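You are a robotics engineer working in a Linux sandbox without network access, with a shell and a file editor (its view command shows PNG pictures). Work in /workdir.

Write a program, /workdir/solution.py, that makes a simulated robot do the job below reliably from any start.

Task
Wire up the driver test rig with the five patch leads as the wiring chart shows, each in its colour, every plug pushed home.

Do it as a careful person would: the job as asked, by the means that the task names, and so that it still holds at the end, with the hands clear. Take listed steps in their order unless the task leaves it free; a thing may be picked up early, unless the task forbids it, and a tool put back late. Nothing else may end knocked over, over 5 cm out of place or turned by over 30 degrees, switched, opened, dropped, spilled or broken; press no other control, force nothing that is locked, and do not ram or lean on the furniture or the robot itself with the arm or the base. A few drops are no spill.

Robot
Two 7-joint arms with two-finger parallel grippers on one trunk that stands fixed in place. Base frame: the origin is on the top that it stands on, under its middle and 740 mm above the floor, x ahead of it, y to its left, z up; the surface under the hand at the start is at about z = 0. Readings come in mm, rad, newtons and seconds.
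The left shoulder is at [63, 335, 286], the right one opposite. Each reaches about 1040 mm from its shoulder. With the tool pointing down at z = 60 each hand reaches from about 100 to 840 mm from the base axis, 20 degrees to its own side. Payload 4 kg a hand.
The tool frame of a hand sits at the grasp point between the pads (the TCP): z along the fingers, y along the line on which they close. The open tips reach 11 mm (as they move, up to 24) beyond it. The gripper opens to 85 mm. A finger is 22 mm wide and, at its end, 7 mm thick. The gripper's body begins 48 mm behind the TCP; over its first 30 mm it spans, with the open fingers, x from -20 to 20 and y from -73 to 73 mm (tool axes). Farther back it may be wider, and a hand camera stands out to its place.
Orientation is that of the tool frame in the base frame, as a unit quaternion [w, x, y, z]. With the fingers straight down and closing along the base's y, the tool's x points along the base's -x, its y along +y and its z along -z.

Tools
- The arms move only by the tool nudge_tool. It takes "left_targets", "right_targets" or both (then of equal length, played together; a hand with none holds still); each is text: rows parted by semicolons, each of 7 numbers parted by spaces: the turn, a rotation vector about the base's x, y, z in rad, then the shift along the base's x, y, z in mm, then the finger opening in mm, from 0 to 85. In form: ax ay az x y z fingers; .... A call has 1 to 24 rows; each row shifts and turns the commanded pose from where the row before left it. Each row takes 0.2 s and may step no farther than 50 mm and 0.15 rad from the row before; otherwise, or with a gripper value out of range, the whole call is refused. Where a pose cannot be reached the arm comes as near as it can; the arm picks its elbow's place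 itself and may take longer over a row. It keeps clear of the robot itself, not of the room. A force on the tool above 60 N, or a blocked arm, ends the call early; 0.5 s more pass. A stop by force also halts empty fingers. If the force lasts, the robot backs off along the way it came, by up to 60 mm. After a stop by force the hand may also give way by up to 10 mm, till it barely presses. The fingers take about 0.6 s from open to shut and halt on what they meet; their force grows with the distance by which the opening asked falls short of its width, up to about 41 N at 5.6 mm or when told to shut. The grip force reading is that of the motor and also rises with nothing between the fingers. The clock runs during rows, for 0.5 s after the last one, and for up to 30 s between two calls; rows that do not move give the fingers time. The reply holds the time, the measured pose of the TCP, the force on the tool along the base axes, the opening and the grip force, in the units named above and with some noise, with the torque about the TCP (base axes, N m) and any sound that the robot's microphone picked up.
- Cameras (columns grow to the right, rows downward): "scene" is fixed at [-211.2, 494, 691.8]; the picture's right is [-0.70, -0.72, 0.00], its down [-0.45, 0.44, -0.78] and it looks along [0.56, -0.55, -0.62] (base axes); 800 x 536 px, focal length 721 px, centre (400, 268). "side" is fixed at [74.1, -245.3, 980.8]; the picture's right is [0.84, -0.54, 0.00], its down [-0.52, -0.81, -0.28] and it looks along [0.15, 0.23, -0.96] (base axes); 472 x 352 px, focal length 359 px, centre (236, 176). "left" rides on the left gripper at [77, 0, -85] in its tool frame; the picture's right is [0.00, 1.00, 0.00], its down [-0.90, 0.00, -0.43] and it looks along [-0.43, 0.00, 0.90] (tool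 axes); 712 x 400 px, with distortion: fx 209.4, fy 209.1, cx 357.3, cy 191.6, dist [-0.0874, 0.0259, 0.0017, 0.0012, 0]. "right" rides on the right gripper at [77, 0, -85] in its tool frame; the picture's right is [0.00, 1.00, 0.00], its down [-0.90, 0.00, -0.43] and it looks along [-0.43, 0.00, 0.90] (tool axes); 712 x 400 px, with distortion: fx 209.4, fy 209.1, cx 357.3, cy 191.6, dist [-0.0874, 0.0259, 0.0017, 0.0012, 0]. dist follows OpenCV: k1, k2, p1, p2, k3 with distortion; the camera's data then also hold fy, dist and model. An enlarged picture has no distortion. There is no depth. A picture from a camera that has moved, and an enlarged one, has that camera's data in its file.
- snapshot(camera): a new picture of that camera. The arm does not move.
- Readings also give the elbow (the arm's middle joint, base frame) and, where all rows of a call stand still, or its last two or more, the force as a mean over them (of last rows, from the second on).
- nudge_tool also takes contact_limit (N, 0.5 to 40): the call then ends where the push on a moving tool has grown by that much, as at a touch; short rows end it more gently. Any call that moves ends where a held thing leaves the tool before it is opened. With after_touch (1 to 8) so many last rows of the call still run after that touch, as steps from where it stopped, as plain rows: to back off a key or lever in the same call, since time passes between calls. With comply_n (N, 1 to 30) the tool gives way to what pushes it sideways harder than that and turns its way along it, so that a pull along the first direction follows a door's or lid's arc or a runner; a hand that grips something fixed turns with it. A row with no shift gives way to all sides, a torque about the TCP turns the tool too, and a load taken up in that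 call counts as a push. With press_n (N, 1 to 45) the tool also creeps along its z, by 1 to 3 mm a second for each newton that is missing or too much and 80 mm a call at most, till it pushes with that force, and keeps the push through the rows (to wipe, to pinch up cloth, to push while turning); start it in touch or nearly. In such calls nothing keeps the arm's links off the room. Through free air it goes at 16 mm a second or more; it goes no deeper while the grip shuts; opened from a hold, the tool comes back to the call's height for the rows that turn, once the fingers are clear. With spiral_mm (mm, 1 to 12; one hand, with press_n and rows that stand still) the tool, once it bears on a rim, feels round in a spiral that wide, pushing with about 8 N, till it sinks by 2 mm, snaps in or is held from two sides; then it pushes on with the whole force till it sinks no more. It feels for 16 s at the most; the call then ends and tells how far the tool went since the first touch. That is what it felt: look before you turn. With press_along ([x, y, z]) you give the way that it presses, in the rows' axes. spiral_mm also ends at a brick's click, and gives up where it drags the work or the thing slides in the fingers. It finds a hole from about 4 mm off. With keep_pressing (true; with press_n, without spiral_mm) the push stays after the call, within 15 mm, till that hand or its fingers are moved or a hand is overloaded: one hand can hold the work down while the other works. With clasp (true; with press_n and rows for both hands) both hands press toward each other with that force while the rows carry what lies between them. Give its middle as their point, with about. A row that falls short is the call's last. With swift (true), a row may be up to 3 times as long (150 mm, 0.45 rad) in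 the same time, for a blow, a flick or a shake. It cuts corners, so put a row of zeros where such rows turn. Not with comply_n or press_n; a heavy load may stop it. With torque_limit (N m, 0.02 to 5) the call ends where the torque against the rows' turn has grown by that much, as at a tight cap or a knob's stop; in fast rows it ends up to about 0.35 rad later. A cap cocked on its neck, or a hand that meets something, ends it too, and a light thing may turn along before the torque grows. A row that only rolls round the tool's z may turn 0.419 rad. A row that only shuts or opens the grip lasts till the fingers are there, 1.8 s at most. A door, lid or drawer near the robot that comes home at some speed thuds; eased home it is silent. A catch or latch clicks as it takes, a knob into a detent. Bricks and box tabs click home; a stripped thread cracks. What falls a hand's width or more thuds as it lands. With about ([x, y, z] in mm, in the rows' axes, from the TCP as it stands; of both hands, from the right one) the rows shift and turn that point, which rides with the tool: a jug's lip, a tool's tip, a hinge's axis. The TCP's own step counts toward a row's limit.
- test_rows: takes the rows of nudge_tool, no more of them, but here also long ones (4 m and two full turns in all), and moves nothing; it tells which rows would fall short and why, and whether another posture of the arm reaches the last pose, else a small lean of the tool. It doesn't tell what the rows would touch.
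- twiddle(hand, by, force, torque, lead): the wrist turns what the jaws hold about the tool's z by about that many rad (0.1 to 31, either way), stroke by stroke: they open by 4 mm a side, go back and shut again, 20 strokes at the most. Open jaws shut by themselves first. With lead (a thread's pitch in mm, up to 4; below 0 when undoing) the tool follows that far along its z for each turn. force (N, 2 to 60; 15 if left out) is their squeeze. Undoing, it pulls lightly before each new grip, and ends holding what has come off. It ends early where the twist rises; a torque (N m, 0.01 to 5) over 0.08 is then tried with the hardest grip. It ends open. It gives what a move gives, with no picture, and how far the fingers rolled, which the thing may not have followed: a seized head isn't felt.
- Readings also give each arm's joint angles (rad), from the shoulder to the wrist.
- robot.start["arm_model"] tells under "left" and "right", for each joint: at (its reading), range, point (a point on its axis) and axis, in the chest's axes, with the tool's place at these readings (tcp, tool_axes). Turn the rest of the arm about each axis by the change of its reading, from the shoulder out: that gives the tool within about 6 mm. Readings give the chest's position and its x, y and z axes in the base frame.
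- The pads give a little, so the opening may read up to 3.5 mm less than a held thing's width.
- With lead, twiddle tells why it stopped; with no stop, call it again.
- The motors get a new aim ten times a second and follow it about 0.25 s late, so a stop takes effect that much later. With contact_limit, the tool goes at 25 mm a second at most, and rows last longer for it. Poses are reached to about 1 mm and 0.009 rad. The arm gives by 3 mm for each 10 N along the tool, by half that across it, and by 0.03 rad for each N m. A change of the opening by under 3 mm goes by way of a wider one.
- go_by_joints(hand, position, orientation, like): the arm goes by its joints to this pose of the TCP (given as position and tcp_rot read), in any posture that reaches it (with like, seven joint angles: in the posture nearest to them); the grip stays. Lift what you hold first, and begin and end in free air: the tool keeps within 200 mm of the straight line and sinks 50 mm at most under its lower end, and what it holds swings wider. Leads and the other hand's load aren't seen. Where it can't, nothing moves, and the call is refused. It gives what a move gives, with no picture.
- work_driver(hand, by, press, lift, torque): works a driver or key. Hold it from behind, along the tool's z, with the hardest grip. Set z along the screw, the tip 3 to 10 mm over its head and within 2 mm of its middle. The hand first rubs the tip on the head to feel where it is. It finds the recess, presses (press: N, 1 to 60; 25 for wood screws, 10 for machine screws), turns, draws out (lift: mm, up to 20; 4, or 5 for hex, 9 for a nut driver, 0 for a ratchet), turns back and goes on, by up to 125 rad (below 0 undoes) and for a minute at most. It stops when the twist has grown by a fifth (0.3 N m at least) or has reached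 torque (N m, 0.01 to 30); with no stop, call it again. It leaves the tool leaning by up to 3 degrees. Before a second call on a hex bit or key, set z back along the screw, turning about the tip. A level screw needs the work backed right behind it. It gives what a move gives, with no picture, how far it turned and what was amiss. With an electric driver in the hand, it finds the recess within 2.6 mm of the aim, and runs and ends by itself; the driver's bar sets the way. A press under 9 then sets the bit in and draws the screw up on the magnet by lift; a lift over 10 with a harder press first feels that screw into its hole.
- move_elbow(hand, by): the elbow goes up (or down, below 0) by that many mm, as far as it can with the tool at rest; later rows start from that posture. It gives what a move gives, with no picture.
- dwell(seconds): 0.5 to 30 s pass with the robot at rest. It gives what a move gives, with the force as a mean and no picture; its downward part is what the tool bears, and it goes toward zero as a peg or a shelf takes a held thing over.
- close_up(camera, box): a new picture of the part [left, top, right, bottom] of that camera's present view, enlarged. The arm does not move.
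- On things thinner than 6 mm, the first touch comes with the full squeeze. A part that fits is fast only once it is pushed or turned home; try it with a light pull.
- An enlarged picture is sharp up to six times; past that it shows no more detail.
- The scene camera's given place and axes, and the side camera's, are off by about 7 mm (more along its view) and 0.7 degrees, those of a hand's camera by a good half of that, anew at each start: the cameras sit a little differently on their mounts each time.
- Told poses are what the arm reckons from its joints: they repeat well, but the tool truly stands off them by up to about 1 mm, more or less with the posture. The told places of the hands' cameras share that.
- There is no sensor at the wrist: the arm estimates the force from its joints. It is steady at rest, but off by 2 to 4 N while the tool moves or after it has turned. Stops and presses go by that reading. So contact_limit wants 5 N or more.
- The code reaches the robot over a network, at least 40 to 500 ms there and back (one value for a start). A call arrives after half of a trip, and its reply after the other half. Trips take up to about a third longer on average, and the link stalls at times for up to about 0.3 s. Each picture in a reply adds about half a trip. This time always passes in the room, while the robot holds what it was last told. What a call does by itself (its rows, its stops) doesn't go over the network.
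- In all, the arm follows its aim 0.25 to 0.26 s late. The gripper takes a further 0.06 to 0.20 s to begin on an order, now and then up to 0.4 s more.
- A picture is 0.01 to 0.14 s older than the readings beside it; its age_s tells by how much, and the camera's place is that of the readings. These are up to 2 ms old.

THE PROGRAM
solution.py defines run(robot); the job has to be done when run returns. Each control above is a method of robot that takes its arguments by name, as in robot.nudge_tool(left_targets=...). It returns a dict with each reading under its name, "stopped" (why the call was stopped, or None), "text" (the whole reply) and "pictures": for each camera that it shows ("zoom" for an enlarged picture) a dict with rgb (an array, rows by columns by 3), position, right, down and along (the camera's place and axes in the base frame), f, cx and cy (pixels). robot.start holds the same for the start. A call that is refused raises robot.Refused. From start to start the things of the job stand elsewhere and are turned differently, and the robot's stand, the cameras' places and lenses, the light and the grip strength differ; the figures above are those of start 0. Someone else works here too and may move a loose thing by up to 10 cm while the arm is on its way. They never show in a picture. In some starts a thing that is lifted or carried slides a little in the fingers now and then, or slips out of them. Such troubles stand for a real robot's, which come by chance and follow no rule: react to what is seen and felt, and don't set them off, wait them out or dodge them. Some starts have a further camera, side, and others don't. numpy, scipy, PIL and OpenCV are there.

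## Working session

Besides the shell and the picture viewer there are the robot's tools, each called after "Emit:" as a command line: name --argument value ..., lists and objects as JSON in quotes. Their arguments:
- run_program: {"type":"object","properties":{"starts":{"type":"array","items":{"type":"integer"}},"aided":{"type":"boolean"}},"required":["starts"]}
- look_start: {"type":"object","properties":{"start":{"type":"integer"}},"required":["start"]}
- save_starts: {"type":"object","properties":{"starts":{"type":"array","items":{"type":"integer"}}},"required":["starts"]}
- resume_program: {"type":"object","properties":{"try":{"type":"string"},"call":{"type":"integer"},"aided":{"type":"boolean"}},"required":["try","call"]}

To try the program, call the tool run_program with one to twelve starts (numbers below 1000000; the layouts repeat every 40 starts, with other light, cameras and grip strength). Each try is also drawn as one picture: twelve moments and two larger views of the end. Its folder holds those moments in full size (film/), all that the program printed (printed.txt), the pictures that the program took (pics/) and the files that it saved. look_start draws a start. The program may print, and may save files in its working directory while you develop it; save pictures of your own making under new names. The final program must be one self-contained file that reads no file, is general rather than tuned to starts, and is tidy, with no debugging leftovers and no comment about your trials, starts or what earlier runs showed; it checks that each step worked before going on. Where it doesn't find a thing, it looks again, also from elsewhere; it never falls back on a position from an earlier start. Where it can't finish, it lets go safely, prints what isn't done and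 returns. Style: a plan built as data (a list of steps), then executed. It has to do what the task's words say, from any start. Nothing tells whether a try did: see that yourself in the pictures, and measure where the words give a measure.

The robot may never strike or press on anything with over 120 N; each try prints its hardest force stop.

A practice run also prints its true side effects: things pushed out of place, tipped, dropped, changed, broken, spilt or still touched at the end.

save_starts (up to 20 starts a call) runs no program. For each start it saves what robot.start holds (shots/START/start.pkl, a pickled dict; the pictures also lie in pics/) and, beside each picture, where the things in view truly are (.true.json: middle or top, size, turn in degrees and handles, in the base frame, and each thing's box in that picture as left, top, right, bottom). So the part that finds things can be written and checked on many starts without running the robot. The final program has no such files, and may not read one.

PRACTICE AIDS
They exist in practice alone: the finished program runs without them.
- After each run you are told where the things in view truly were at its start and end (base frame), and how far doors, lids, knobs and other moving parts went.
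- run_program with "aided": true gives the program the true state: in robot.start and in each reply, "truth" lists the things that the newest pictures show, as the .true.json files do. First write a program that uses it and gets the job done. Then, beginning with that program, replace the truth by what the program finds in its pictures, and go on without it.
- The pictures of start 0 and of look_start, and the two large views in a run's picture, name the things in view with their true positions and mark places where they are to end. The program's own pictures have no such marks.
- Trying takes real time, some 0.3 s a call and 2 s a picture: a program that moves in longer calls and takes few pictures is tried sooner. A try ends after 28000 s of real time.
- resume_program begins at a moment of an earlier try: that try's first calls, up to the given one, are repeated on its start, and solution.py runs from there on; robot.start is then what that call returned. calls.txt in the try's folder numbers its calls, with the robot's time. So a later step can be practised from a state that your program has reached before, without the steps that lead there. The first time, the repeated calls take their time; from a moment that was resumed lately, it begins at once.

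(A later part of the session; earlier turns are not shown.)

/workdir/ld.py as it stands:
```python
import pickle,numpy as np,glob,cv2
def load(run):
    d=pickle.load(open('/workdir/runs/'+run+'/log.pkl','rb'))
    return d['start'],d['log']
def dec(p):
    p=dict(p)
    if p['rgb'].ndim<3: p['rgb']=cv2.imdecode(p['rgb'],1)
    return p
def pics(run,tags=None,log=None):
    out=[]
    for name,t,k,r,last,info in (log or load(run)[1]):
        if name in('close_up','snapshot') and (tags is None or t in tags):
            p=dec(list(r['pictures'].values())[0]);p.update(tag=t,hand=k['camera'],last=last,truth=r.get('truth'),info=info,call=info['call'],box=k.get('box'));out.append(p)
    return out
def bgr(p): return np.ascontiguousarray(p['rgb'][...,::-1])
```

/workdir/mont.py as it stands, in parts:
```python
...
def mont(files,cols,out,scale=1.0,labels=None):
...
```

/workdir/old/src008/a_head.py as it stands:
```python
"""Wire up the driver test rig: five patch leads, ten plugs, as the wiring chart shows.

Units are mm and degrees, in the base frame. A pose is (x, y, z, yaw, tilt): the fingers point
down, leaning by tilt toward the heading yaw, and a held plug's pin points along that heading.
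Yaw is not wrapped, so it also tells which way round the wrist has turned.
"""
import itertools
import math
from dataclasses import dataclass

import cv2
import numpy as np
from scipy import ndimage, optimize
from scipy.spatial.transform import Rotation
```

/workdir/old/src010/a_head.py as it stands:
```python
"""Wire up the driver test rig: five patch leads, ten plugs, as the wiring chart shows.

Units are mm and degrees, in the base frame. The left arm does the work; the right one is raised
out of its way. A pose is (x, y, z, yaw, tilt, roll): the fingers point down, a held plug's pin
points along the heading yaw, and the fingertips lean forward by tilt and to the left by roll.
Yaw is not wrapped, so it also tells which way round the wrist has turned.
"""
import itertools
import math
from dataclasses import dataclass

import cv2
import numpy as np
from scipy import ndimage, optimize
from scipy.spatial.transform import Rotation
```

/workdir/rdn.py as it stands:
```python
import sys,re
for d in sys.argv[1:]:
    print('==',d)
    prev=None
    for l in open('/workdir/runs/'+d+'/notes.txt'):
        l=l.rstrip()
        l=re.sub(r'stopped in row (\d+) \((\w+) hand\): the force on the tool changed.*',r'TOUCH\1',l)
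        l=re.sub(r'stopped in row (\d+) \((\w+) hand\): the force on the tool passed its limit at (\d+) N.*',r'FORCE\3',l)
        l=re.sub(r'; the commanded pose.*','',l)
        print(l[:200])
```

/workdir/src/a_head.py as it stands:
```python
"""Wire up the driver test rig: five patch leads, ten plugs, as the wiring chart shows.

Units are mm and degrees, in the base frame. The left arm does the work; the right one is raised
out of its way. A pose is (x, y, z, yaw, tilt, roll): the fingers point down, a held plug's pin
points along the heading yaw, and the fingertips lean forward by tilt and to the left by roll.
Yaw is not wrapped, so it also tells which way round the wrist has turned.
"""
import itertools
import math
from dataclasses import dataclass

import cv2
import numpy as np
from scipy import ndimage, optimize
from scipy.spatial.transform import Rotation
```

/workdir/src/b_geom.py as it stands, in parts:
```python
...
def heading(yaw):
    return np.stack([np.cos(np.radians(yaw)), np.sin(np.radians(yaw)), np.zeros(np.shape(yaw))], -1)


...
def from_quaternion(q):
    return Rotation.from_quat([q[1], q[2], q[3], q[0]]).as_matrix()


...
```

Emit:
run_program --starts '[14,2,22]' --aided true

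```text
start 14: the program ran to its end; ended at 585 s after 291 calls; force stops 0; side effects: none; picture: runs/011_start14/film.png
truly, at the start (base frame, mm): red patch lead middle [218.0, 266.0, 2.0]; red banana plug middle [170.0, 370.0, 6.0], turned 14.0 degrees; red banana plug middle [211.0, 381.0, 6.0], turned 14.0 degrees; yellow patch lead middle [182.0, 96.0, 2.0]; yellow banana plug middle [124.0, 195.0, 6.0], turned 20.0 degrees; yellow banana plug middle [164.0, 209.0, 6.0], turned 20.0 degrees; black patch lead middle [298.0, -184.0, 2.0]; black banana plug middle [282.0, -70.0, 6.0], turned -3.0 degrees; black banana plug middle [324.0, -72.0, 6.0], turned -3.0 degrees; blue patch lead middle [298.0, 186.0, 2.0]; blue banana plug middle [261.0, 294.0, 6.0], turned 8.0 degrees; blue banana plug middle [303.0, 300.0, 6.0], turned 8.0 degrees; green patch lead middle [246.0, -88.0, 2.0]; green banana plug middle [234.0, 26.0, 6.0], turned -5.0 degrees; green banana plug middle [276.0, 23.0, 6.0], turned -4.0 degrees; wiring chart middle [599.0, 90.0, 133.0], turned -90.0 degrees
truly, at the end (base frame, mm): red patch lead middle [285.0, 315.0, 23.0]; red banana plug middle [372.0, 381.0, 36.0], turned -90.0 degrees; red banana plug middle [372.0, 251.0, 36.0], turned 91.0 degrees; yellow patch lead middle [287.0, 236.0, 27.0]; yellow banana plug middle [372.0, 124.0, 36.0], turned 91.0 degrees; yellow banana plug middle [372.0, 329.0, 36.0], turned 92.0 degrees; black patch lead middle [265.0, 136.0, 18.0]; black banana plug middle [372.0, 199.0, 36.0], turned -90.0 degrees; black banana plug middle [372.0, 75.0, 36.0], turned -89.0 degrees; blue patch lead middle [270.0, -57.0, 28.0]; blue banana plug middle [372.0, 21.0, 36.0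], turned 91.0 degrees; blue banana plug middle [373.0, -103.0, 36.0], turned -90.0 degrees; green patch lead middle [266.0, -89.0, 16.0]; green banana plug middle [372.0, -28.0, 36.0], turned -90.0 degrees; green banana plug middle [373.0, -155.0, 36.0], turned -90.0 degrees; wiring chart middle [599.0, 90.0, 133.0], turned -90.0 degrees
The red lead: the arm fell short of its pose.
10 []
All five leads are wired.

start 2: the program ran to its end; ended at 535 s after 309 calls; force stops 0; side effects: none; picture: runs/011_start2/film.png
truly, at the start (base frame, mm): red patch lead middle [160.0, 173.0, 2.0]; red banana plug middle [130.0, 284.0, 6.0], turned 5.0 degrees; red banana plug middle [172.0, 287.0, 6.0], turned 5.0 degrees; yellow patch lead middle [230.0, -140.0, 2.0]; yellow banana plug middle [220.0, -26.0, 6.0], turned -6.0 degrees; yellow banana plug middle [262.0, -30.0, 6.0], turned -6.0 degrees; black patch lead middle [321.0, -394.0, 2.0]; black banana plug middle [335.0, -280.0, 6.0], turned -18.0 degrees; black banana plug middle [375.0, -293.0, 6.0], turned -18.0 degrees; blue patch lead middle [361.0, 172.0, 2.0]; blue banana plug middle [297.0, 268.0, 6.0], turned 23.0 degrees; blue banana plug middle [336.0, 284.0, 6.0], turned 23.0 degrees; green patch lead middle [291.0, -246.0, 2.0]; green banana plug middle [312.0, -134.0, 6.0], turned -21.0 degrees; green banana plug middle [352.0, -149.0, 6.0], turned -21.0 degrees; wiring chart middle [649.0, -10.0, 133.0], turned -90.0 degrees
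truly, at the end (base frame, mm): red patch lead middle [316.0, 215.0, 18.0]; red banana plug middle [422.0, 281.0, 36.0], turned -89.0 degrees; red banana plug middle [422.0, 151.0, 36.0], turned 89.0 degrees; yellow patch lead middle [325.0, 124.0, 18.0]; yellow banana plug middle [422.0, 229.0, 36.0], turned -89.0 degrees; yellow banana plug middle [422.0, 24.0, 36.0], turned -89.0 degrees; black patch lead middle [338.0, 69.0, 23.0]; black banana plug middle [422.0, -25.0, 36.0], turned -90.0 degrees; black banana plug middle [422.0, 99.0, 36.0], turned 90.0 degrees; blue patch lead middle [330.0, -150.0, 27.0]; blue banana plug middle [422.0, -79.0, 36.0], turned -88.0 degrees; blue banana plug middle [423.0, -203.0, 36.0], turned 90.0 degrees; green patch lead middle [336.0, -193.0, 18.0]; green banana plug middle [423.0, -128.0, 36.0], turned -89.0 degrees; green banana plug middle [422.0, -255.0, 36.0], turned -92.0 degrees; wiring chart middle [649.0, -10.0, 133.0], turned -90.0 degrees
The black lead: the arm fell short of its pose.
The black lead: the plug is not where it was seen.
10 ['pop', 'pop']
All five leads are wired.

start 22: the program ran to its end; ended at 886 s after 550 calls; force stops 0; side effects: none; picture: runs/011_start22/film.png
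truly, at the start (base frame, mm): red patch lead middle [144.0, 161.0, 2.0]; red banana plug middle [122.0, 273.0, 6.0], turned 0.0 degrees; red banana plug middle [164.0, 273.0, 6.0], turned 0.0 degrees; yellow patch lead middle [182.0, -10.0, 2.0]; yellow banana plug middle [193.0, 99.0, 6.0], turned -20.0 degrees; yellow banana plug middle [212.0, 100.0, 6.0], turned -6.0 degrees; black patch lead middle [211.0, -257.0, 2.0]; black banana plug middle [233.0, -145.0, 6.0], turned -22.0 degrees; black banana plug middle [272.0, -160.0, 6.0], turned -22.0 degrees; blue patch lead middle [306.0, 85.0, 2.0]; blue banana plug middle [281.0, 197.0, 6.0], turned 2.0 degrees; blue banana plug middle [323.0, 198.0, 6.0], turned 2.0 degrees; green patch lead middle [361.0, -125.0, 2.0]; green banana plug middle [348.0, -12.0, 6.0], turned -4.0 degrees; green banana plug middle [390.0, -14.0, 6.0], turned -4.0 degrees; wiring chart middle [642.0, 23.0, 133.0], turned -91.0 degrees
truly, at the end (base frame, mm): red patch lead middle [317.0, 265.0, 17.0]; red banana plug middle [422.0, 331.0, 36.0], turned -88.0 degrees; red banana plug middle [422.0, 201.0, 36.0], turned 91.0 degrees; yellow patch lead middle [382.0, 192.0, 22.0]; yellow banana plug middle [422.0, 74.0, 36.0], turned 90.0 degrees; yellow banana plug middle [422.0, 279.0, 36.0], turned 90.0 degrees; black patch lead middle [344.0, 103.0, 31.0]; black banana plug middle [422.0, 25.0, 36.0], turned -89.0 degrees; black banana plug middle [422.0, 149.0, 36.0], turned -89.0 degrees; blue patch lead middle [325.0, -91.0, 18.0]; blue banana plug middle [423.0, -153.0, 36.0], turned -90.0 degrees; blue banana plug middle [423.0, -29.0, 36.0], turned -89.0 degrees; green patch lead middle [379.0, -97.0, 25.0]; green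 banana plug middle [423.0, -205.0, 36.0], turned -90.0 degrees; green banana plug middle [422.0, -78.0, 36.0], turned -90.0 degrees; wiring chart middle [642.0, 23.0, 133.0], turned -91.0 degrees
The blue lead: the arm was stopped: stopped in row 10 (left hand): the held thing left the tool; the commanded pose is now the measured one.
The yellow lead: the plug did not snap home.
The yellow lead: the pin missed the socket.
The black lead: the pin missed the socket.
The green lead: the arm fell short of its pose.
The green lead: the pin missed the socket.
The green lead: the pin missed the socket.
10 ['thud', 'pop', 'pop', 'pop']
All five leads are wired.
```

```bash
cd /workdir; python3 rdn.py 011_start14 | grep -B6 -A6 -E "short|TROUBLE" | cut -c1-230; python3 rdn.py 011_start2 | grep -B5 -A3 -E "short|TROUBLE|DOUBT"| cut -c1-230
```

```text
177 t339 enter 2 rise 3 roll 0.00 depth 6.04 [-4.6 2.5 -1.6] gap 11.2
178 t342 push 14 depth 11.9 [-18.8 0.1 5.7] None False
179 t343 push 20 depth 18.2 [-16.2 0. 0.5] snap False
186 t353 choose red [[[239. 68.1] -90.0 1.47]] 1.91
189 t364 grasp (plug red [240.8 67.6] -90.0 1.36) cost 0.04 firm True
192 t370 grip [240.8 79.3 27.1 270. 12. 0. ] 24 gap 11.2
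195 t382 short [ 3.4 -0.8 25.8 -0.1 -0.4 0.2] [-1.5 -0.4 -4.5] [-0.9 0.5 -0.9 2.5 1.3 0.4 2. ] [329.1 380.3 56.8 0.1 12.1 0. ]
195 t382 holding the arm fell short of its pose 11.2 [332.5 379.5 82.6 0. 11.7 0.2]
196 t383 put down [247.1 128.4 29.1 120. 12. 0. ]
200 t394 TROUBLE the arm fell short of its pose
205 t405 choose red [[[237.4 134.1] 168.8 1.47]] 1.18
208 t414 grasp (plug red [238.4 134.6] 168.8 1.50) cost 0.27 firm True
211 t420 grip [247.9 132.8 25.8 168.8 3. 0. ] 32 gap 11.9
218 t435 enter 0 rise 0 roll 0.00 depth 6.87 [-4.1 0.8 0.4] gap 11.9
219 t437 push 14 depth 17.7 [-10.3 1.5 4.9] snap False
227 t451 choose yellow [[[123.3 194. ] 110.0 1.41] [[163.1 207.9] 108.2 1.40]] 2.79
26 t38 grip [ 368.8 -301.1 28. 71.2 3. -8. ] 20 gap 11.1
26 t38 landing 5 [-0.00 [275.8 133.2]] hang [345.8 133.1 400. 0. -10. 0. ]
33 t53 enter 5 rise 0 roll 0.00 depth 0.46 [-0.7 1.2 0.1] gap 11.1
38 t58 enter 5 rise 3 roll 0.00 depth 6.88 [-2.7 -2. -2.1] gap 11.1
39 t60 push 14 depth 15.8 [-12.7 1.3 1.6] snap False
46 t68 DOUBT {5: 14.5} {5: 14.5}
46 t68 UNPLUG 5
50 t76 grip [397.7 -24.9 55.7 -0. 3. 0. ] 26 gap 11.1
51 t78 landing 5 [-0.00 [255.8 113.2]] hang [325.8 113.2 400. 0. -10. 0. ]
55 t89 short [-8.1 -0.2 -1.5 -0.3 -0.8 0.2] [-9.6 1.6 -1.1] [ 0.9 0.7 0.1 1.8 -0.1 0.7 2.4] [391.2 -24.9 55.7 -0. 3. 0. ]
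55 t89 holding the arm fell short of its pose 11.1 [383.1 -25.1 54.2 -0.3 2.2 0.2]
56 t90 put down [334.7 -26.8 27.8 -0. 3. 0. ]
57 t92 short [ 7.8 0.1 1.9 0.2 0.9 -0.3] [1.3 1.1 0.1] [ 1. 0.5 0.1 1.8 -0. 0.8 2.3] [344.4 -25.2 124.2 -0.3 2.2 0.2]
60 t99 TROUBLE the arm fell short of its pose
64 t103 choose black [[[277. 96.1] 93.3 1.25] [[404. -4.1] 10.6 1.04]] 0.16
68 t109 TROUBLE the plug is not where it was seen
72 t112 choose black [[[276.9 95.7] 92.7 1.20] [[403.4 -4.1] 12.1 1.11]] 0.39
74 t117 grasp (plug black [275.9 97.1] 92.7 1.27) cost 0.00 firm True
77 t123 grip [276.4 87.5 25.8 92.7 3. 0. ] 24 gap 11.1
--
217 t368 choose yellow [[[249.4 132.4] 86.1 1.45]] 0.48
219 t373 grasp (plug yellow [248.2 133.6] 86.1 1.50) cost 0.12 firm True
222 t378 grip [247.5 124. 25.8 86.1 3. 0. ] 24 gap 11.1
228 t388 enter 1 rise 0 roll 0.00 depth 8.30 [-1. 0.8 2.2] gap 11.1
229 t391 push 14 depth 16.7 [-15.5 0.4 7.1] snap False
238 t404 DOUBT {3: 6.5} {1: 0.0, 3: 6.5, 4: 1.5, 5: -2.5, 6: 4.5, 7: -1.0, 8: 1.5, 9: -1.0}
238 t404 choose red [[[130.9 284.4] 95.5 1.38] [[172.8 287.5] 95.1 1.37]] 3.58
240 t409 grasp (plug red [171.1 291.1] 93.3 1.26) cost 0.00 firm False
243 t414 grip [172.2 271.9 27.1 93.3 36. 0. ] 24 gap 11.1
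243 t414 landing 0 [1.16 [275.7 -6.8]] hang [345.7 -6.9 400. 0. 3. 0. ]
244 t420 put down [316.7 217.8 29.1 93.3 36. 0. ]
251 t434 DOUBT {3: 6.5} {1: 0.0, 3: 4.5, 4: 1.5, 5: 0.0, 6: 4.0, 7: -0.5, 8: 0.5, 9: -1.0}
251 t434 choose red [[[237.8 21.1] -114.9 1.47] [[320.8 232.4] 91.8 1.35]] 0.93
253 t440 grasp (plug red [319.6 232.7] 92.1 1.50) cost 0.01 firm True
256 t445 grip [320. 223.1 25.8 92.1 3. 0. ] 24 gap 11.1
256 t445 landing 2 [0.66 [215.8 93.2]] hang [285.8 93.2 400. 0. -10. 0. ]
262 t459 enter 2 rise 0 roll 0.00 depth 7.88 [-2.8 -0.6 1.6] gap 11.1
263 t461 push 14 depth 16.9 [-12.1 0.1 5.5] snap False
270 t469 DOUBT {3: 6.5} {1: 0.0, 2: 1.0, 3: 1.5, 4: 0.5, 5: 3.5, 6: 4.5, 7: -1.0, 8: 0.5, 9: -0.5}
270 t469 choose red [[[213.2 152.5] 123.3 1.46]] 0.81
272 t475 grasp (plug red [211.4 153.2] 123.9 1.50) cost 0.24 firm True
275 t481 grip [216.8 145.2 25.8 123.9 3. 0. ] 24 gap 11.1
281 t492 enter 0 rise 0 roll 0.00 depth 8.31 [-2.5 1.1 1.4] gap 11.1
282 t494 push 14 depth 16.9 [-13.2 0.3 4.5] snap False
291 t507 DOUBT {3: 6.5} {0: -0.5, 1: 0.0, 2: 0.0, 3: 0.0, 4: 0.5, 5: -2.0, 6: 4.0, 7: -1.5, 8: 1.0, 9: -1.5}
291 t507 UNPLUG 3
295 t515 grip [405.7 99. 55.7 -0. 3. 0. ] 26 gap 11.5
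302 t526 enter 3 rise 0 roll 0.00 depth 5.29 [1.5 0.2 0.6] gap 11.5
```

```bash
cd /workdir && python3 rdn.py 011_start22 | grep -v -E " grip " | cut -c1-170
```

```text
== 011_start22
15 t21 survey [435. 62.4 35.9] [-5.5 -0.1 6.7] [0.2 0.1 0.3]
21 t28 order [green blue yellow black red] {'black': {'yellow'}}
21 t28 choose green [[[347.7 -14.3] 85.5 1.45] [[389.7 -17.2] 85.5 1.41]] 0.36
23 t34 grasp (plug green [348. -13.1] 86.1 1.49) cost 0.04 firm True
26 t39 landing 9 [0.00 [274.9 -77.6]] hang [344.9 -77.6 400. 0. 3. 0. ]
32 t52 enter 9 rise 0 roll 0.00 depth 7.66 [-3.9 1.9 1.2] gap 11.2
33 t54 push 14 depth 16.1 [-11.1 2.5 4.9] snap False
41 t64 choose green [[[235.7 -96.1] 167.3 1.43]] 0.70
44 t71 grasp (plug green [235.5 -97.4] 166.7 1.50) cost 0.11 firm True
54 t89 enter 7 rise 0 roll 0.00 depth 8.39 [-1.3 1.3 2.9] gap 11.6
55 t92 push 14 depth 17.3 [-11.4 1.5 2.4] snap False
62 t99 choose blue [[[281.2 196.1] 92.4 1.44] [[323.2 197.8] 91.8 1.43]] 0.59
64 t105 grasp (plug blue [322.8 196.8] 91.8 1.50) cost 0.01 firm True
67 t110 landing 8 [0.00 [254.9 -57.6]] hang [324.9 -57.6 400. 0. 3. 0. ]
68 t112 holding the arm was stopped: stopped in row 10 (left hand): the held thing left the tool
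71 t117 TROUBLE the arm was stopped: stopped in row 10 (left hand): the held thing left the tool
75 t121 DOUBT {7: 15.5} {9: 0.5, 7: 15.5}
75 t121 choose blue [[[280.8 195.9] 91.8 1.46] [[331.5 204.1] 95.5 1.42]] 0.58
77 t127 grasp (plug blue [280.6 195.4] 91.8 1.50) cost 0.09 firm True
80 t132 landing 8 [0.00 [254.9 -57.6]] hang [324.9 -57.6 400. 0. 3. 0. ]
86 t145 enter 8 rise 0 roll 0.00 depth 8.88 [-3.6 3.5 2.4] gap 11.2
87 t147 push 14 depth 16.7 [-8.3 3. 4.1] snap False
95 t159 DOUBT {7: 15.5} {8: 0.5, 9: 0.0, 7: 15.5}
95 t159 choose blue [[[270.4 -44.9] 102.7 1.48]] 0.49
97 t165 grasp (plug blue [270.1 -44.9] 102.7 1.50) cost 0.74 firm True
106 t181 enter 6 rise 0 roll 0.00 depth 8.40 [-3.7 0.4 1.1] gap 11.2
107 t183 push 14 depth 16.4 [-11.7 1.1 4.3] snap False
114 t191 DOUBT {7: 15.5} {8: 0.0, 9: 0.0, 6: 2.0, 7: 15.5}
114 t191 choose yellow [[[211.9 99. ] 84.5 1.44] [[192.6 97.9] 70.0 1.43]] 2.16
116 t196 grasp (plug yellow [192.3 97.6] 70.0 1.50) cost 1.51 firm True
118 t200 descent stopped [-1. -0.6 3.1]
120 t202 landing 4 [0.19 [235. 122.4]] hang [305. 122.4 400. 0. -10. 0. ]
126 t215 enter 4 rise 0 roll 0.00 depth 5.11 [-0.9 1.4 -0.6] gap 8.00
127 t218 push 14 depth 23.0 [-2.5 -1.6 8.5] None False
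128 t219 push 20 depth 30.1 [-12.6 0.9 10.1] None False
129 t221 push 27 depth 30.2 [-23.6 0.8 15.1] None False
131 t224 holding the plug did not snap home 0.00 [414. 72.6 63. 0.1 3.9 -0.2]
134 t228 TROUBLE the plug did not snap home
139 t235 DOUBT {7: 15.5} {8: 0.5, 9: 0.0, 6: 3.0, 7: -1.0}
139 t235 choose yellow [[[214.5 116.2] -136.1 1.44] [[416.3 76.5] -1.80 1.09]] 0.51
141 t238 grasp (plug yellow [417.1 74.4] -1.50 1.12) cost 1.77 firm True
144 t244 landing 4 [0.10 [235. 122.4]] hang [305. 122.4 400. 0. -10. 0. ]
150 t256 enter 4 rise 0 roll 0.00 depth 1.79 [-3.1 0.5 2. ] gap 10.4
155 t262 enter 4 rise 3 roll 0.00 depth 1.59 [-0.3 0.2 -0.7] gap 10.4
160 t267 enter 4 rise -3 roll 0.00 depth 1.68 [-1.7 -1.1 -0.6] gap 10.4
165 t272 enter 4 rise 6 roll 0.00 depth 1.36 [ 0.3 -0.1 -1.7] gap 10.4
170 t277 enter 4 rise -6 roll 0.00 depth 1.74 [-1.4 0.5 0.5] gap 10.4
172 t278 holding the pin missed the socket 10.4 [386. 73.5 52.1 -0.2 12.1 0.1]
173 t280 put down [330.5 82.5 29.1 -1.5 12. 0. ]
177 t286 TROUBLE the pin missed the socket
181 t290 DOUBT {7: 15.5} {8: 0.5, 9: -0.5, 6: 2.5, 7: 15.5}
181 t290 choose yellow [[[237.7 127.2] -164.5 1.45] [[339.3 71. ] -45.5 1.41]] 0.38
183 t294 grasp (plug yellow [340.7 71.2] -46.1 1.50) cost 0.34 firm True
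186 t300 landing 4 [0.10 [235. 122.4]] hang [305. 122.4 400. 0. -10. 0. ]
192 t312 enter 4 rise 0 roll 0.00 depth 7.45 [-5.3 2. 1.8] gap 12.0
193 t314 push 14 depth 18.5 [-7.1 2.2 3. ] snap False
200 t322 DOUBT {7: 15.5} {4: 1.5, 6: 3.0, 7: 15.5, 8: 0.5, 9: 0.0}
200 t322 choose yellow [[[271.5 171.8] -178.8 1.43]] 0.89
203 t330 grasp (plug yellow [271.5 170.8] -178.2 1.45) cost 0.05 firm True
213 t349 enter 1 rise 0 roll 0.00 depth 8.06 [-3.2 -0.9 2.1] gap 11.2
214 t351 push 14 depth 16.4 [-13.2 0.1 3.7] snap False
223 t364 DOUBT {7: 15.5} {1: 0.5, 4: 1.0, 6: 3.0, 7: 15.5, 8: 0.0, 9: 0.5}
223 t364 choose black [[[ 271.7 -161.7] 67.9 1.29] [[ 232.1 -146.5] 66.7 1.28]] 0.27
225 t369 grasp (plug black [ 231.9 -147.2] 67.9 1.16) cost 0.05 firm True
228 t374 landing 5 [0.00 [255. 122.4]] hang [325. 122.4 400. 0. -10. 0. ]
234 t388 enter 5 rise 0 roll 0.00 depth 7.42 [-2.1 -0.5 -1.5] gap 11.2
235 t390 push 14 depth 15.9 [-15.4 3.8 5. ] snap False
242 t399 DOUBT {7: 15.5} {1: -0.5, 4: 1.5, 5: 3.0, 6: 3.0, 7: 15.5, 8: 0.0, 9: -0.5}
242 t399 choose black [[[236.5 96.7] -137.3 1.34]] 0.90
245 t408 grasp (plug black [237. 94.9] -137.9 1.25) cost 0.03 firm True
255 t428 enter 3 rise 0 roll 0.00 depth 6.78 [-3.8 -1.5 -3.4] gap 11.2
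256 t430 push 14 depth 17.7 [-13.2 0.7 1.7] snap False
265 t443 DOUBT {7: 15.5, 3: 8.0} {1: 0.0, 3: 8.0, 4: 2.0, 5: 2.0, 6: 4.5, 7: -1.5, 8: 0.0, 9: 0.5}
265 t443 UNPLUG 3
276 t462 enter 3 rise 0 roll 0.00 depth 2.83 [-0.2 1.8 -3.6] gap 11.2
281 t467 enter 3 rise 3 roll 0.00 depth 1.15 [-0.3 2.5 -2. ] gap 11.2
286 t472 enter 3 rise -3 roll 0.00 depth 1.36 [-2.1 0.6 1.2] gap 11.2
291 t477 enter 3 rise 6 roll 0.00 depth -8.56 [-0.6 1. -0.5] gap 11.2
296 t482 enter 3 rise -6 roll 0.00 depth -4.43 [-0.6 -0.6 -3.3] gap 11.2
298 t483 holding the pin missed the socket 11.2 [390.7 148.1 50.1 0. 3.4 0. ]
299 t485 put down [334.1 141.9 27.8 30. 3. 0. ]
303 t492 TROUBLE the pin missed the socket
307 t496 DOUBT {7: 15.5, 5: 7.0} {1: 0.5, 4: 1.5, 5: 7.0, 6: 3.0, 7: 15.5, 8: 0.5, 9: 0.5}
307 t496 UNPLUG 5
312 t506 landing 5 [0.00 [235. 82.4]] hang [305. 82.4 400. 0. -10. 0. ]
318 t519 enter 5 rise 0 roll 0.00 depth 5.00 [-0.2 -0.5 -0.8] gap 11.2
319 t522 push 14 depth 11.4 [-19.6 1.4 4.3] snap False
326 t531 DOUBT {7: 15.5} {1: 0.5, 4: 2.5, 5: 3.0, 6: 2.0, 7: 15.5, 8: 0.0, 9: 0.0}
326 t531 choose black [[[268.5 45.6] 156.7 1.30]] 0.77
329 t539 grasp (plug black [268. 44.9] 156.1 1.29) cost 0.33 firm True
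339 t557 enter 3 rise 0 roll 0.00 depth 8.06 [-3.2 -0.6 3.7] gap 11.2
340 t559 push 14 depth 16.2 [-11.6 0.9 5.4] snap False
348 t569 DOUBT {7: 15.5} {1: 0.5, 3: 4.0, 4: 1.0, 5: -1.0, 6: 3.0, 7: 15.5, 8: 0.5, 9: 0.0}
348 t569 choose red [[[123. 273.8] 90.6 1.42] [[165. 273.8] 90.6 1.41]] 3.49
350 t575 grasp (plug red [163.3 273.7] 90.0 1.37) cost 0.00 firm False
353 t580 landing 0 [1.05 [275. 22.4]] hang [345. 22.4 400. 0. 3. 0. ]
354 t586 put down [295. 187. 29.1 90. 36. 0. ]
361 t599 DOUBT {7: 15.5} {1: 0.0, 3: 1.5, 4: 2.0, 5: 9.0, 6: 2.5, 7: 15.5, 8: 0.0, 9: -0.5}
361 t599 choose red [[[271.2 23.9] -91.2 1.45] [[299. 205.7] 91.8 1.40]] 0.99
363 t605 grasp (plug red [298.8 204.2] 91.2 1.49) cost 0.02 firm True
366 t610 landing 2 [0.80 [195. 62.4]] hang [265. 62.4 400. 0. -10. 0. ]
372 t623 enter 2 rise 0 roll 0.00 depth 0.99 [ 0. -1.7 1.4] gap 11.2
377 t629 enter 2 rise 3 roll 0.00 depth 5.26 [-1. 0.4 -1.9] gap 11.2
378 t631 push 14 depth 15.2 [-13. -0.5 -2.7] snap False
385 t640 DOUBT {7: 15.5} {1: 0.5, 2: 1.0, 3: 0.0, 4: 2.0, 5: 3.5, 6: 2.5, 7: 15.5, 8: 0.5, 9: 0.5}
385 t640 choose red [[[178.1 114.4] 169.4 1.44]] 1.00
388 t648 grasp (plug red [178.2 112.7] 169.4 1.50) cost 0.40 firm True
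398 t667 enter 0 rise 0 roll 0.00 depth 8.30 [-4.6 -2. 1.9] gap 11.2
399 t669 push 14 depth 15.9 [-10.4 0.3 5.1] snap False
407 t681 DOUBT {7: 15.5} {0: 0.5, 1: 1.0, 2: 0.0, 3: -2.0, 4: 2.0, 5: 3.0, 6: 3.0, 7: 15.5, 8: 0.0, 9: -0.5}
407 t681 UNPLUG 7
418 t699 enter 7 rise 0 roll 0.00 depth 13.1 [-1.5 2.5 0.6] gap 11.2
419 t701 push 14 depth 21.6 [-6.3 -1.4 -2.2] None False
420 t703 push 20 depth 25.8 [-12.1 0. 1.6] None False
421 t705 push 27 depth 26.4 [-25.5 5. 8.2] None False
424 t710 holding the plug did not snap home 11.2 [385.5 -79. 58.9 -0. 2.9 -0.1]
425 t711 put down [313.9 -37.6 27.8 -0. 3. 0. ]
427 t715 short [ 6.1 -4.5 7.4 -0. 1. -1. ] [ 6.6 -2. 11.4] [1. 0.7 0. 1.9 0.1 0.5 2.1] [313.9 -37.6 27.8 -0. 3. 0. ]
430 t721 short [ -7.4 5.1 -12. -0.2 -1.6 1.2] [-0.8 -2.4 -2.2] [ 1. 0.5 -0. 1.8 0.1 0.7 2.1] [314.6 -41.2 127.2 -0. 4.8 -1.1]
430 t721 TROUBLE the arm fell short of its pose
434 t724 choose green [[[297. -33.8] 167.3 1.43]] 0.67
437 t732 grasp (plug green [297.4 -34.6] 167.6 1.47) cost 0.00 firm True
447 t750 enter 7 rise 0 roll 0.00 depth 0.33 [-2.6 2. 0.6] gap 11.2
452 t756 enter 7 rise 3 roll 0.00 depth 4.49 [-0.8 0.2 -1.2] gap 11.2
457 t761 enter 7 rise -3 roll 0.00 depth -0.39 [-0.7 -0.3 -1.7] gap 11.2
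462 t766 enter 7 rise 6 roll 0.00 depth -0.49 [ 0.7 -1.8 1.6] gap 11.2
467 t771 enter 7 rise -6 roll 0.00 depth -0.33 [-0.9 -1.2 -0.4] gap 11.2
469 t772 holding the pin missed the socket 11.2 [391.3 -79.2 49.6 0.3 3. -0. ]
470 t773 put down [314.7 -38.6 27.8 77.6 3. 0. ]
474 t782 TROUBLE the pin missed the socket
478 t787 choose green [[[316. -30.1] 93.9 1.47]] 0.38
480 t793 grasp (plug green [315.2 -29.6] 90.0 1.43) cost 0.48 firm True
489 t808 enter 7 rise 0 roll 0.00 depth 0.61 [-4.4 -1. -1.8] gap 11.2
494 t813 enter 7 rise 3 roll 0.00 depth 1.79 [-1.4 -1. -1.5] gap 11.2
499 t818 enter 7 rise -3 roll 0.00 depth 0.69 [-0.3 0.7 -0.5] gap 11.2
504 t823 enter 7 rise 6 roll 0.00 depth 3.85 [-1.6 -1.7 -2.4] gap 11.2
509 t829 enter 7 rise -6 roll 0.00 depth 0.45 [-2. -0.6 0.1] gap 11.2
511 t830 holding the pin missed the socket 11.2 [390.9 -79. 50.6 0.3 3.2 -0.1]
512 t831 put down [ 334.4 -178.5 27.8 60. 3. 0. ]
516 t839 TROUBLE the pin missed the socket
520 t844 choose green [[[ 340.6 -170.1] 57.3 1.07]] 1.63
522 t848 grasp (plug green [ 340.4 -165.7] 57.9 1.36) cost 2.21 firm True
531 t863 enter 7 rise 0 roll 0.00 depth 1.64 [-2.5 -2.2 -0.6] gap 11.6
536 t868 enter 7 rise 3 roll 0.00 depth 1.64 [-0.5 -3.3 -1.7] gap 11.6
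541 t873 enter 7 rise -3 roll 0.00 depth 7.20 [-4.4 0.7 -1.2] gap 11.6
542 t875 push 14 depth 18.5 [-10.6 1.6 2.1] snap False
```

```bash
cd /workdir && cat mont.py && cat > am.py <<'E'
import sys
from ld import *
from mont import mont
run=sys.argv[1];P=pics(run,sys.argv[2].split(','))
sc=float(sys.argv[3])
if len(sys.argv)>4:
    P=[min(P,key=lambda p:abs(p['call']-int(c))) for c in sys.argv[4:]]
print(P[0]['rgb'].shape)
mont([bgr(p) for p in P],max(1,int(1800/(P[0]['rgb'].shape[1]*sc))),'tmp/a.png',sc,[str(p['call'])+p['tag'] for p in P])
E
python3 am.py 011_start22 aim 0.6
```

```text
import sys,cv2,numpy as np
def mont(files,cols,out,scale=1.0,labels=None):
    ims=[cv2.imread(f) if isinstance(f,str) else f for f in files]
    ims=[cv2.resize(i,None,fx=scale,fy=scale,interpolation=cv2.INTER_AREA if scale<1 else cv2.INTER_CUBIC) for i in ims]
    h=max(i.shape[0] for i in ims);w=max(i.shape[1] for i in ims)
    rows=(len(ims)+cols-1)//cols
    M=np.zeros((rows*h,cols*w,3),np.uint8)
    for k,i in enumerate(ims):
        r,c=divmod(k,cols);M[r*h:r*h+i.shape[0],c*w:c*w+i.shape[1]]=i
        l=labels[k] if labels else (files[k][-28:] if isinstance(files[k],str) else str(k))
        cv2.putText(M,l,(c*w+3,r*h+12),0,0.4,(0,0,0),3);cv2.putText(M,l,(c*w+3,r*h+12),0,0.4,(0,255,255),1)
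    cv2.imwrite(out,M)
if __name__=='__main__':
    mont(sys.argv[4:],int(sys.argv[2]),sys.argv[1],float(sys.argv[3]))
(398, 712, 3)
```

View /workdir/tmp/a.png

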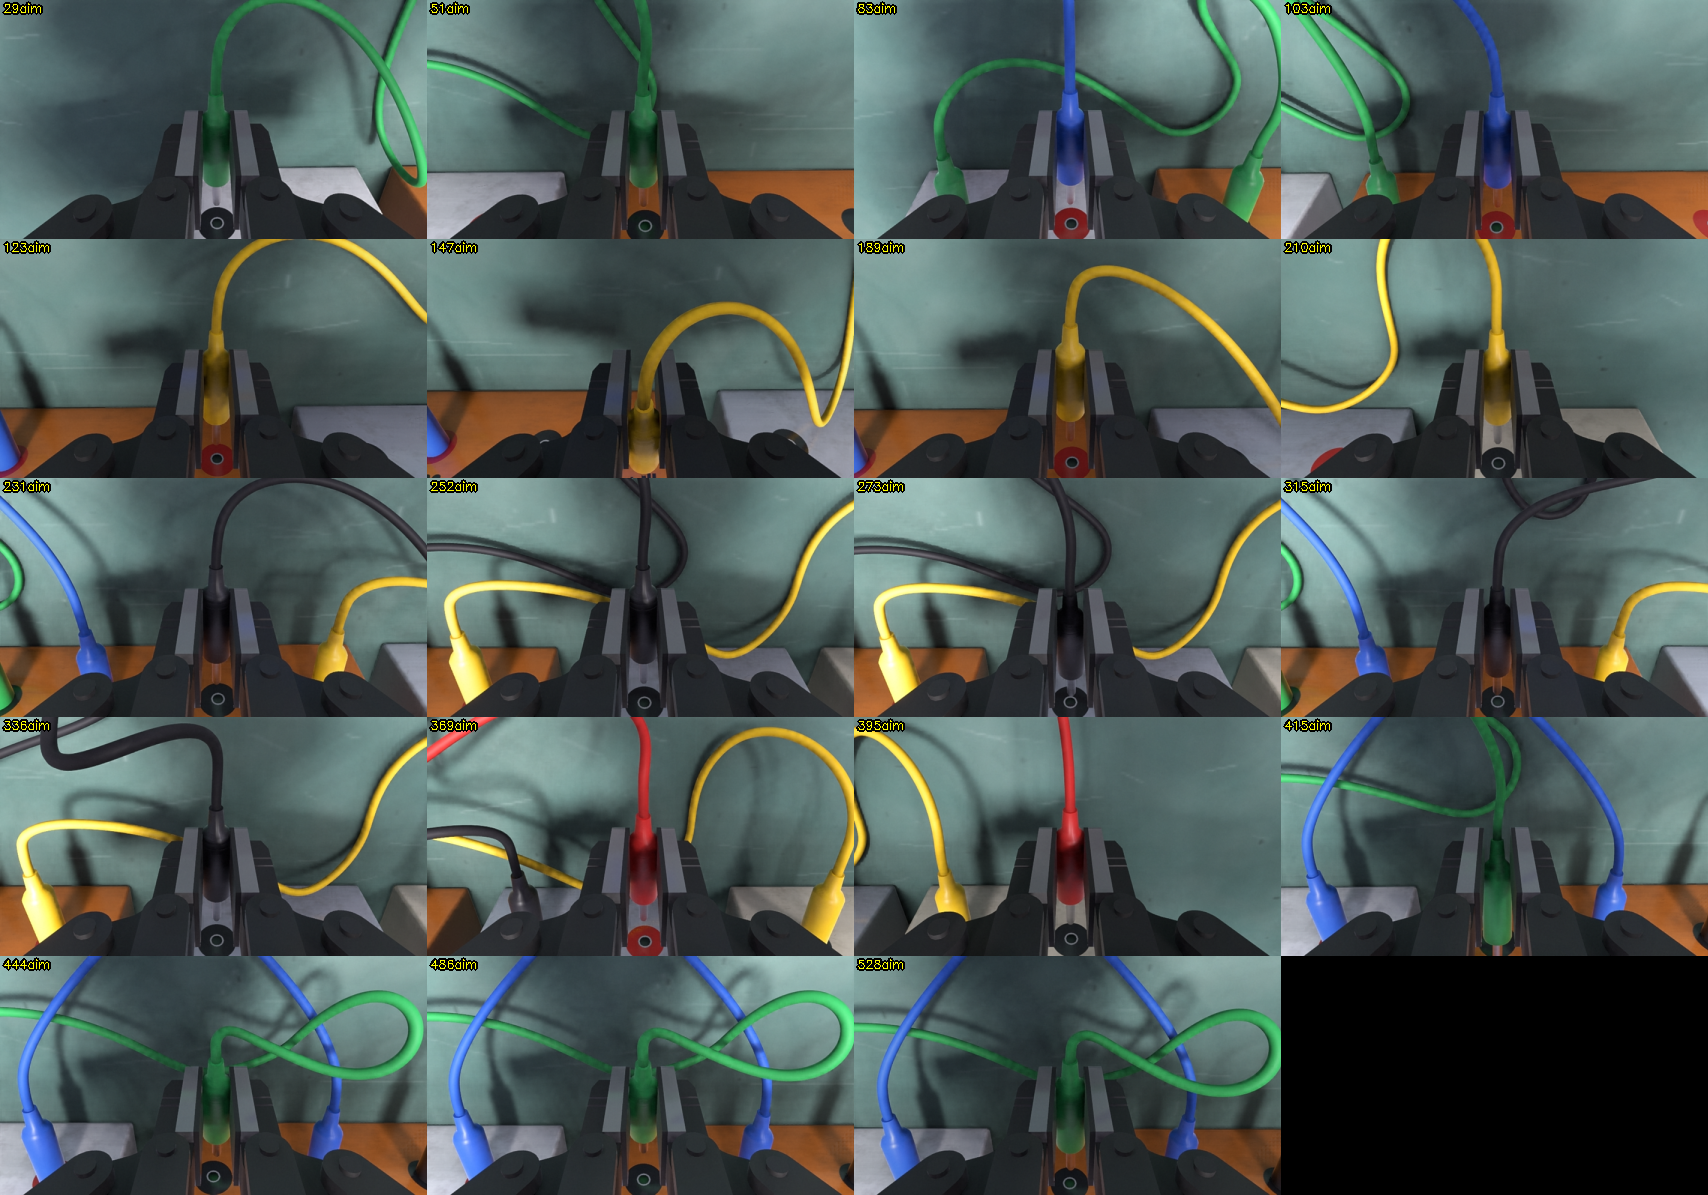

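```bash
cd /workdir && cat > hd.py <<'E'
import sys
from ld import *
exec(open('src/a_head.py').read()+open('src/b_geom.py').read())
np.set_printoptions(precision=1,suppress=True,linewidth=200)
for run in sys.argv[1:]:
    print(run)
    for p in pics(run,['aim']):
        la=p['last'];R=from_quaternion(la['left_tcp_rot']);t=np.array(la['left_position'])
        h=p['info']['hold'];exp=t+R@h['tip']-29.5*heading(p['info']['rig']['yaw'])
        T=p['truth'];T=T['things'] if isinstance(T,dict) else T
        pl=[x for x in T if 'plug' in x['name']]
        if not pl: print(p['call'],'none');continue
        b=min(pl,key=lambda x:np.linalg.norm(np.array(x['centre'])-exp))
        print(p['call'],b['name'][:6],'true-exp',np.array(b['centre'])-exp,'yaw',b['yaw'],'tilt',b['tilt'],'gap',la['left_finger_gap'],'gf',la['left_gripper_force'],'holdtilt %.0f'%h['tilt'],h['tip'])
E
python3 hd.py 011_start22 011_start2 011_start14
```

```text
011_start22
29 green  true-exp [ 1.4  0.4 -0.5] yaw -89.0 tilt 90 gap 11.2 gf 19.3 holdtilt 3 [-38.1   0.   22.4]
51 green  true-exp [0.2 0.3 0. ] yaw 90.0 tilt 90 gap 11.6 gf 19.8 holdtilt 3 [-38.4  -0.   21.1]
83 blue b true-exp [ 0.8  1.1 -0.5] yaw -90.0 tilt 90 gap 11.2 gf 20.0 holdtilt 3 [-37.6  -0.   21.8]
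103 blue b true-exp [ 1.3  1.1 -0. ] yaw -89.0 tilt 90 gap 11.2 gf 19.9 holdtilt 3 [-38.5   0.   21.4]
123 yellow true-exp [1.7 0.9 0.8] yaw -83.0 tilt 93 gap 10.8 gf 19.9 holdtilt 3 [-40.7   0.   25.9]
147 yellow true-exp [-1.6 -0.2 25.8] yaw -110.0 tilt 81 gap 10.4 gf 19.3 holdtilt 12 [-38.6   0.   30.4]
189 yellow true-exp [-1.7  0.1  0.4] yaw 90.0 tilt 90 gap 12.0 gf 19.7 holdtilt 3 [-37.7   0.   22.4]
210 yellow true-exp [ 1.1  1.  -0.9] yaw 91.0 tilt 90 gap 11.2 gf 19.5 holdtilt 3 [-38.5   0.   22.2]
231 black  true-exp [ 0.7  0.9 -0.2] yaw -84.0 tilt 93 gap 11.2 gf 20.0 holdtilt 3 [-37.3   0.   22.2]
252 black  true-exp [-0.3 -0.   1.1] yaw 89.0 tilt 91 gap 11.2 gf 19.4 holdtilt 3 [-37.7  -0.   22.4]
273 black  true-exp [ 9.5  0.1 -1. ] yaw 94.0 tilt 89 gap 11.2 gf 19.5 holdtilt 3 [-38.4  -0.   21.9]
315 black  true-exp [8.  0.1 0.2] yaw -90.0 tilt 90 gap 11.2 gf 20.1 holdtilt 3 [-38.4   0.   21.9]
336 black  true-exp [ 1.1  0.7 -0. ] yaw -90.0 tilt 90 gap 11.2 gf 20.0 holdtilt 3 [-37.2   0.   21.7]
369 red ba true-exp [ 1.  -0.2  0.7] yaw 101.0 tilt 86 gap 11.2 gf 19.5 holdtilt 3 [-38.7   0.   22.3]
395 red ba true-exp [ 0.7  0.7 -0.2] yaw -88.0 tilt 91 gap 11.2 gf 19.5 holdtilt 3 [-38.2  -0.   21.6]
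415 green  true-exp [15.2  0.2  5.8] yaw 82.0 tilt 111 gap 11.2 gf 19.6 holdtilt 3 [-38.4  -0.   21.9]
444 green  true-exp [0.7 0.1 2.1] yaw -94.0 tilt 80 gap 11.2 gf 20.3 holdtilt 3 [-38.1   0.   21.7]
486 green  true-exp [0.4 0.7 3.2] yaw -96.0 tilt 77 gap 11.2 gf 19.9 holdtilt 3 [-37.9   0.   22.1]
528 green  true-exp [-1.7  0.2  5.3] yaw -91.0 tilt 88 gap 11.6 gf 19.3 holdtilt 3 [-41.6   0.   22.5]
011_start2
30 black  true-exp [ 0.3  0.1 -0.1] yaw -89.0 tilt 90 gap 11.1 gf 29.5 holdtilt 3 [-37.8   0.   23.9]
54 black  true-exp [13.6 -0.2  4.1] yaw -59.0 tilt 103 gap 11.1 gf 30.3 holdtilt 3 [-38.4  -0.   21.9]
80 black  true-exp [ 0.5 -0.1 -1. ] yaw -90.0 tilt 90 gap 11.1 gf 29.8 holdtilt 3 [-37.9   0.   21.5]
104 black  true-exp [-0.8 -0.   0.5] yaw 90.0 tilt 90 gap 11.5 gf 29.8 holdtilt 3 [-38.6  -0.   21.9]
123 green  true-exp [ 0.1  0.3 -0.5] yaw -90.0 tilt 90 gap 11.1 gf 29.6 holdtilt 3 [-38.4   0.   21.8]
145 green  true-exp [-1.6  0.2  0.3] yaw -96.0 tilt 87 gap 11.1 gf 29.9 holdtilt 3 [-37.4  -0.   22. ]
167 blue b true-exp [-0.4  0.3  0.1] yaw -84.0 tilt 92 gap 11.1 gf 29.6 holdtilt 3 [-37.3   0.   21.7]
186 blue b true-exp [-0.9 -0.3 -0.3] yaw 90.0 tilt 90 gap 11.1 gf 29.9 holdtilt 3 [-35.2  -0.   21.9]
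206 yellow true-exp [0.  0.2 0.1] yaw -85.0 tilt 92 gap 11.1 gf 29.9 holdtilt 3 [-38.3  -0.   21.5]
225 yellow true-exp [-0.3  0.3 -0.4] yaw -90.0 tilt 90 gap 11.1 gf 30.3 holdtilt 3 [-37.8  -0.   21.5]
259 red ba true-exp [-1.  -0.1  0. ] yaw 90.0 tilt 90 gap 11.1 gf 29.8 holdtilt 3 [-38.9  -0.   21.2]
278 red ba true-exp [-0.7  0.3 -0.4] yaw -88.0 tilt 91 gap 11.1 gf 30.3 holdtilt 3 [-38.9  -0.   21.8]
299 black  true-exp [ 6.   0.5 -0.4] yaw 90.0 tilt 90 gap 11.5 gf 29.5 holdtilt 3 [-38.4   0.   21.9]
011_start14
29 black  true-exp [-0.3  0.6  0.2] yaw -89.0 tilt 90 gap 11.2 gf 31.3 holdtilt 3 [-35.    0.   24.7]
50 black  true-exp [-0.7 -0.1 -0.8] yaw -91.0 tilt 89 gap 11.2 gf 31.9 holdtilt 3 [-38.   -0.   21.9]
75 green  true-exp [ 0.1  0.5 -0.8] yaw -90.0 tilt 90 gap 11.2 gf 32.5 holdtilt 3 [-37.9  -0.   21.6]
94 green  true-exp [-0.   0.1 -0.6] yaw -89.0 tilt 90 gap 11.2 gf 31.5 holdtilt 3 [-38.7   0.   21.5]
113 blue b true-exp [ 0.2  0.5 -0.5] yaw -89.0 tilt 90 gap 11.2 gf 31.4 holdtilt 12 [-35.6  -0.   28.7]
135 blue b true-exp [-1.2  0.9  0.3] yaw 90.0 tilt 90 gap 11.2 gf 31.5 holdtilt 3 [-38.4   0.   22. ]
169 red ba true-exp [-0.5  0.2  0.6] yaw 102.0 tilt 85 gap 11.2 gf 31.6 holdtilt 3 [-38.1   0.   21.2]
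215 red ba true-exp [ 0.  -0.3 -0.2] yaw -90.0 tilt 90 gap 11.9 gf 31.8 holdtilt 3 [-37.4  -0.   21.6]
248 yellow true-exp [-1.4  0.5 -0.4] yaw 93.0 tilt 89 gap 11.2 gf 31.8 holdtilt 3 [-38.5   0.   21.9]
274 yellow true-exp [ 0.2 -0.8  0.2] yaw 94.0 tilt 88 gap 11.2 gf 31.7 holdtilt 3 [-37.9   0.   23.5]
```

```bash
cd /workdir && cat > am2.py <<'E'
import sys
from ld import *
from mont import mont
ims=[];lab=[]
for a in sys.argv[1:]:
    run,cs=a.split(':');P=pics(run,['aim','miss'])
    for c in cs.split(','):
        p=min(P,key=lambda p:abs(p['call']-int(c)));im=bgr(p)[120:,300:420].astype(np.float32)/255
        ims.append((255*im**0.7).astype(np.uint8));lab.append(str(p['call'])+p['tag'])
mont(ims,7,'tmp/a.png',2.1,lab)
E
python3 am2.py 011_start22:29,231,369,373,444,448,453,486 011_start2:30,34,80 011_start14:169,173,215; head -3 runs/011_start*/notes.txt | grep survey; grep enter runs/011_start2/notes.txt | cut -c1-80
```

```text
15 t25 survey [384.9 112.6 36. ] [-4.9 4. 3.5] [-0.1 -0.1 0.1]
15 t20 survey [435.7 13.1 35.8] [ 1.5 5.6 -3.3] [-0.1 0.1 0.6]
15 t21 survey [435. 62.4 35.9] [-5.5 -0.1 6.7] [0.2 0.1 0.3]
33 t53 enter 5 rise 0 roll 0.00 depth 0.46 [-0.7 1.2 0.1] gap 11.1
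38 t58 enter 5 rise 3 roll 0.00 depth 6.88 [-2.7 -2. -2.1] gap 11.1
83 t137 enter 5 rise 0 roll 0.00 depth 0.67 [-1.8 -0.1 -0.1] gap 11.1
88 t142 enter 5 rise 3 roll 0.00 depth 7.43 [-2. -0.1 0.7] gap 11.1
107 t174 enter 3 rise 0 roll 0.00 depth 9.01 [-1.9 0.6 1.1] gap 11.5
126 t208 enter 7 rise 0 roll 0.00 depth 7.49 [-3.5 -0.6 1.2] gap 11.1
148 t248 enter 9 rise 0 roll 0.00 depth 8.25 [-3.3 2.1 1.4] gap 11.1
170 t291 enter 6 rise 0 roll 0.00 depth 7.69 [-2.7 0.1 -0.6] gap 11.1
189 t322 enter 8 rise 0 roll 0.00 depth 7.23 [-2.6 0.2 1.6] gap 11.1
209 t358 enter 4 rise 0 roll 0.00 depth 7.79 [-3.6 0.3 0.3] gap 11.1
228 t388 enter 1 rise 0 roll 0.00 depth 8.30 [-1. 0.8 2.2] gap 11.1
262 t459 enter 2 rise 0 roll 0.00 depth 7.88 [-2.8 -0.6 1.6] gap 11.1
281 t492 enter 0 rise 0 roll 0.00 depth 8.31 [-2.5 1.1 1.4] gap 11.1
302 t526 enter 3 rise 0 roll 0.00 depth 5.29 [1.5 0.2 0.6] gap 11.5
```

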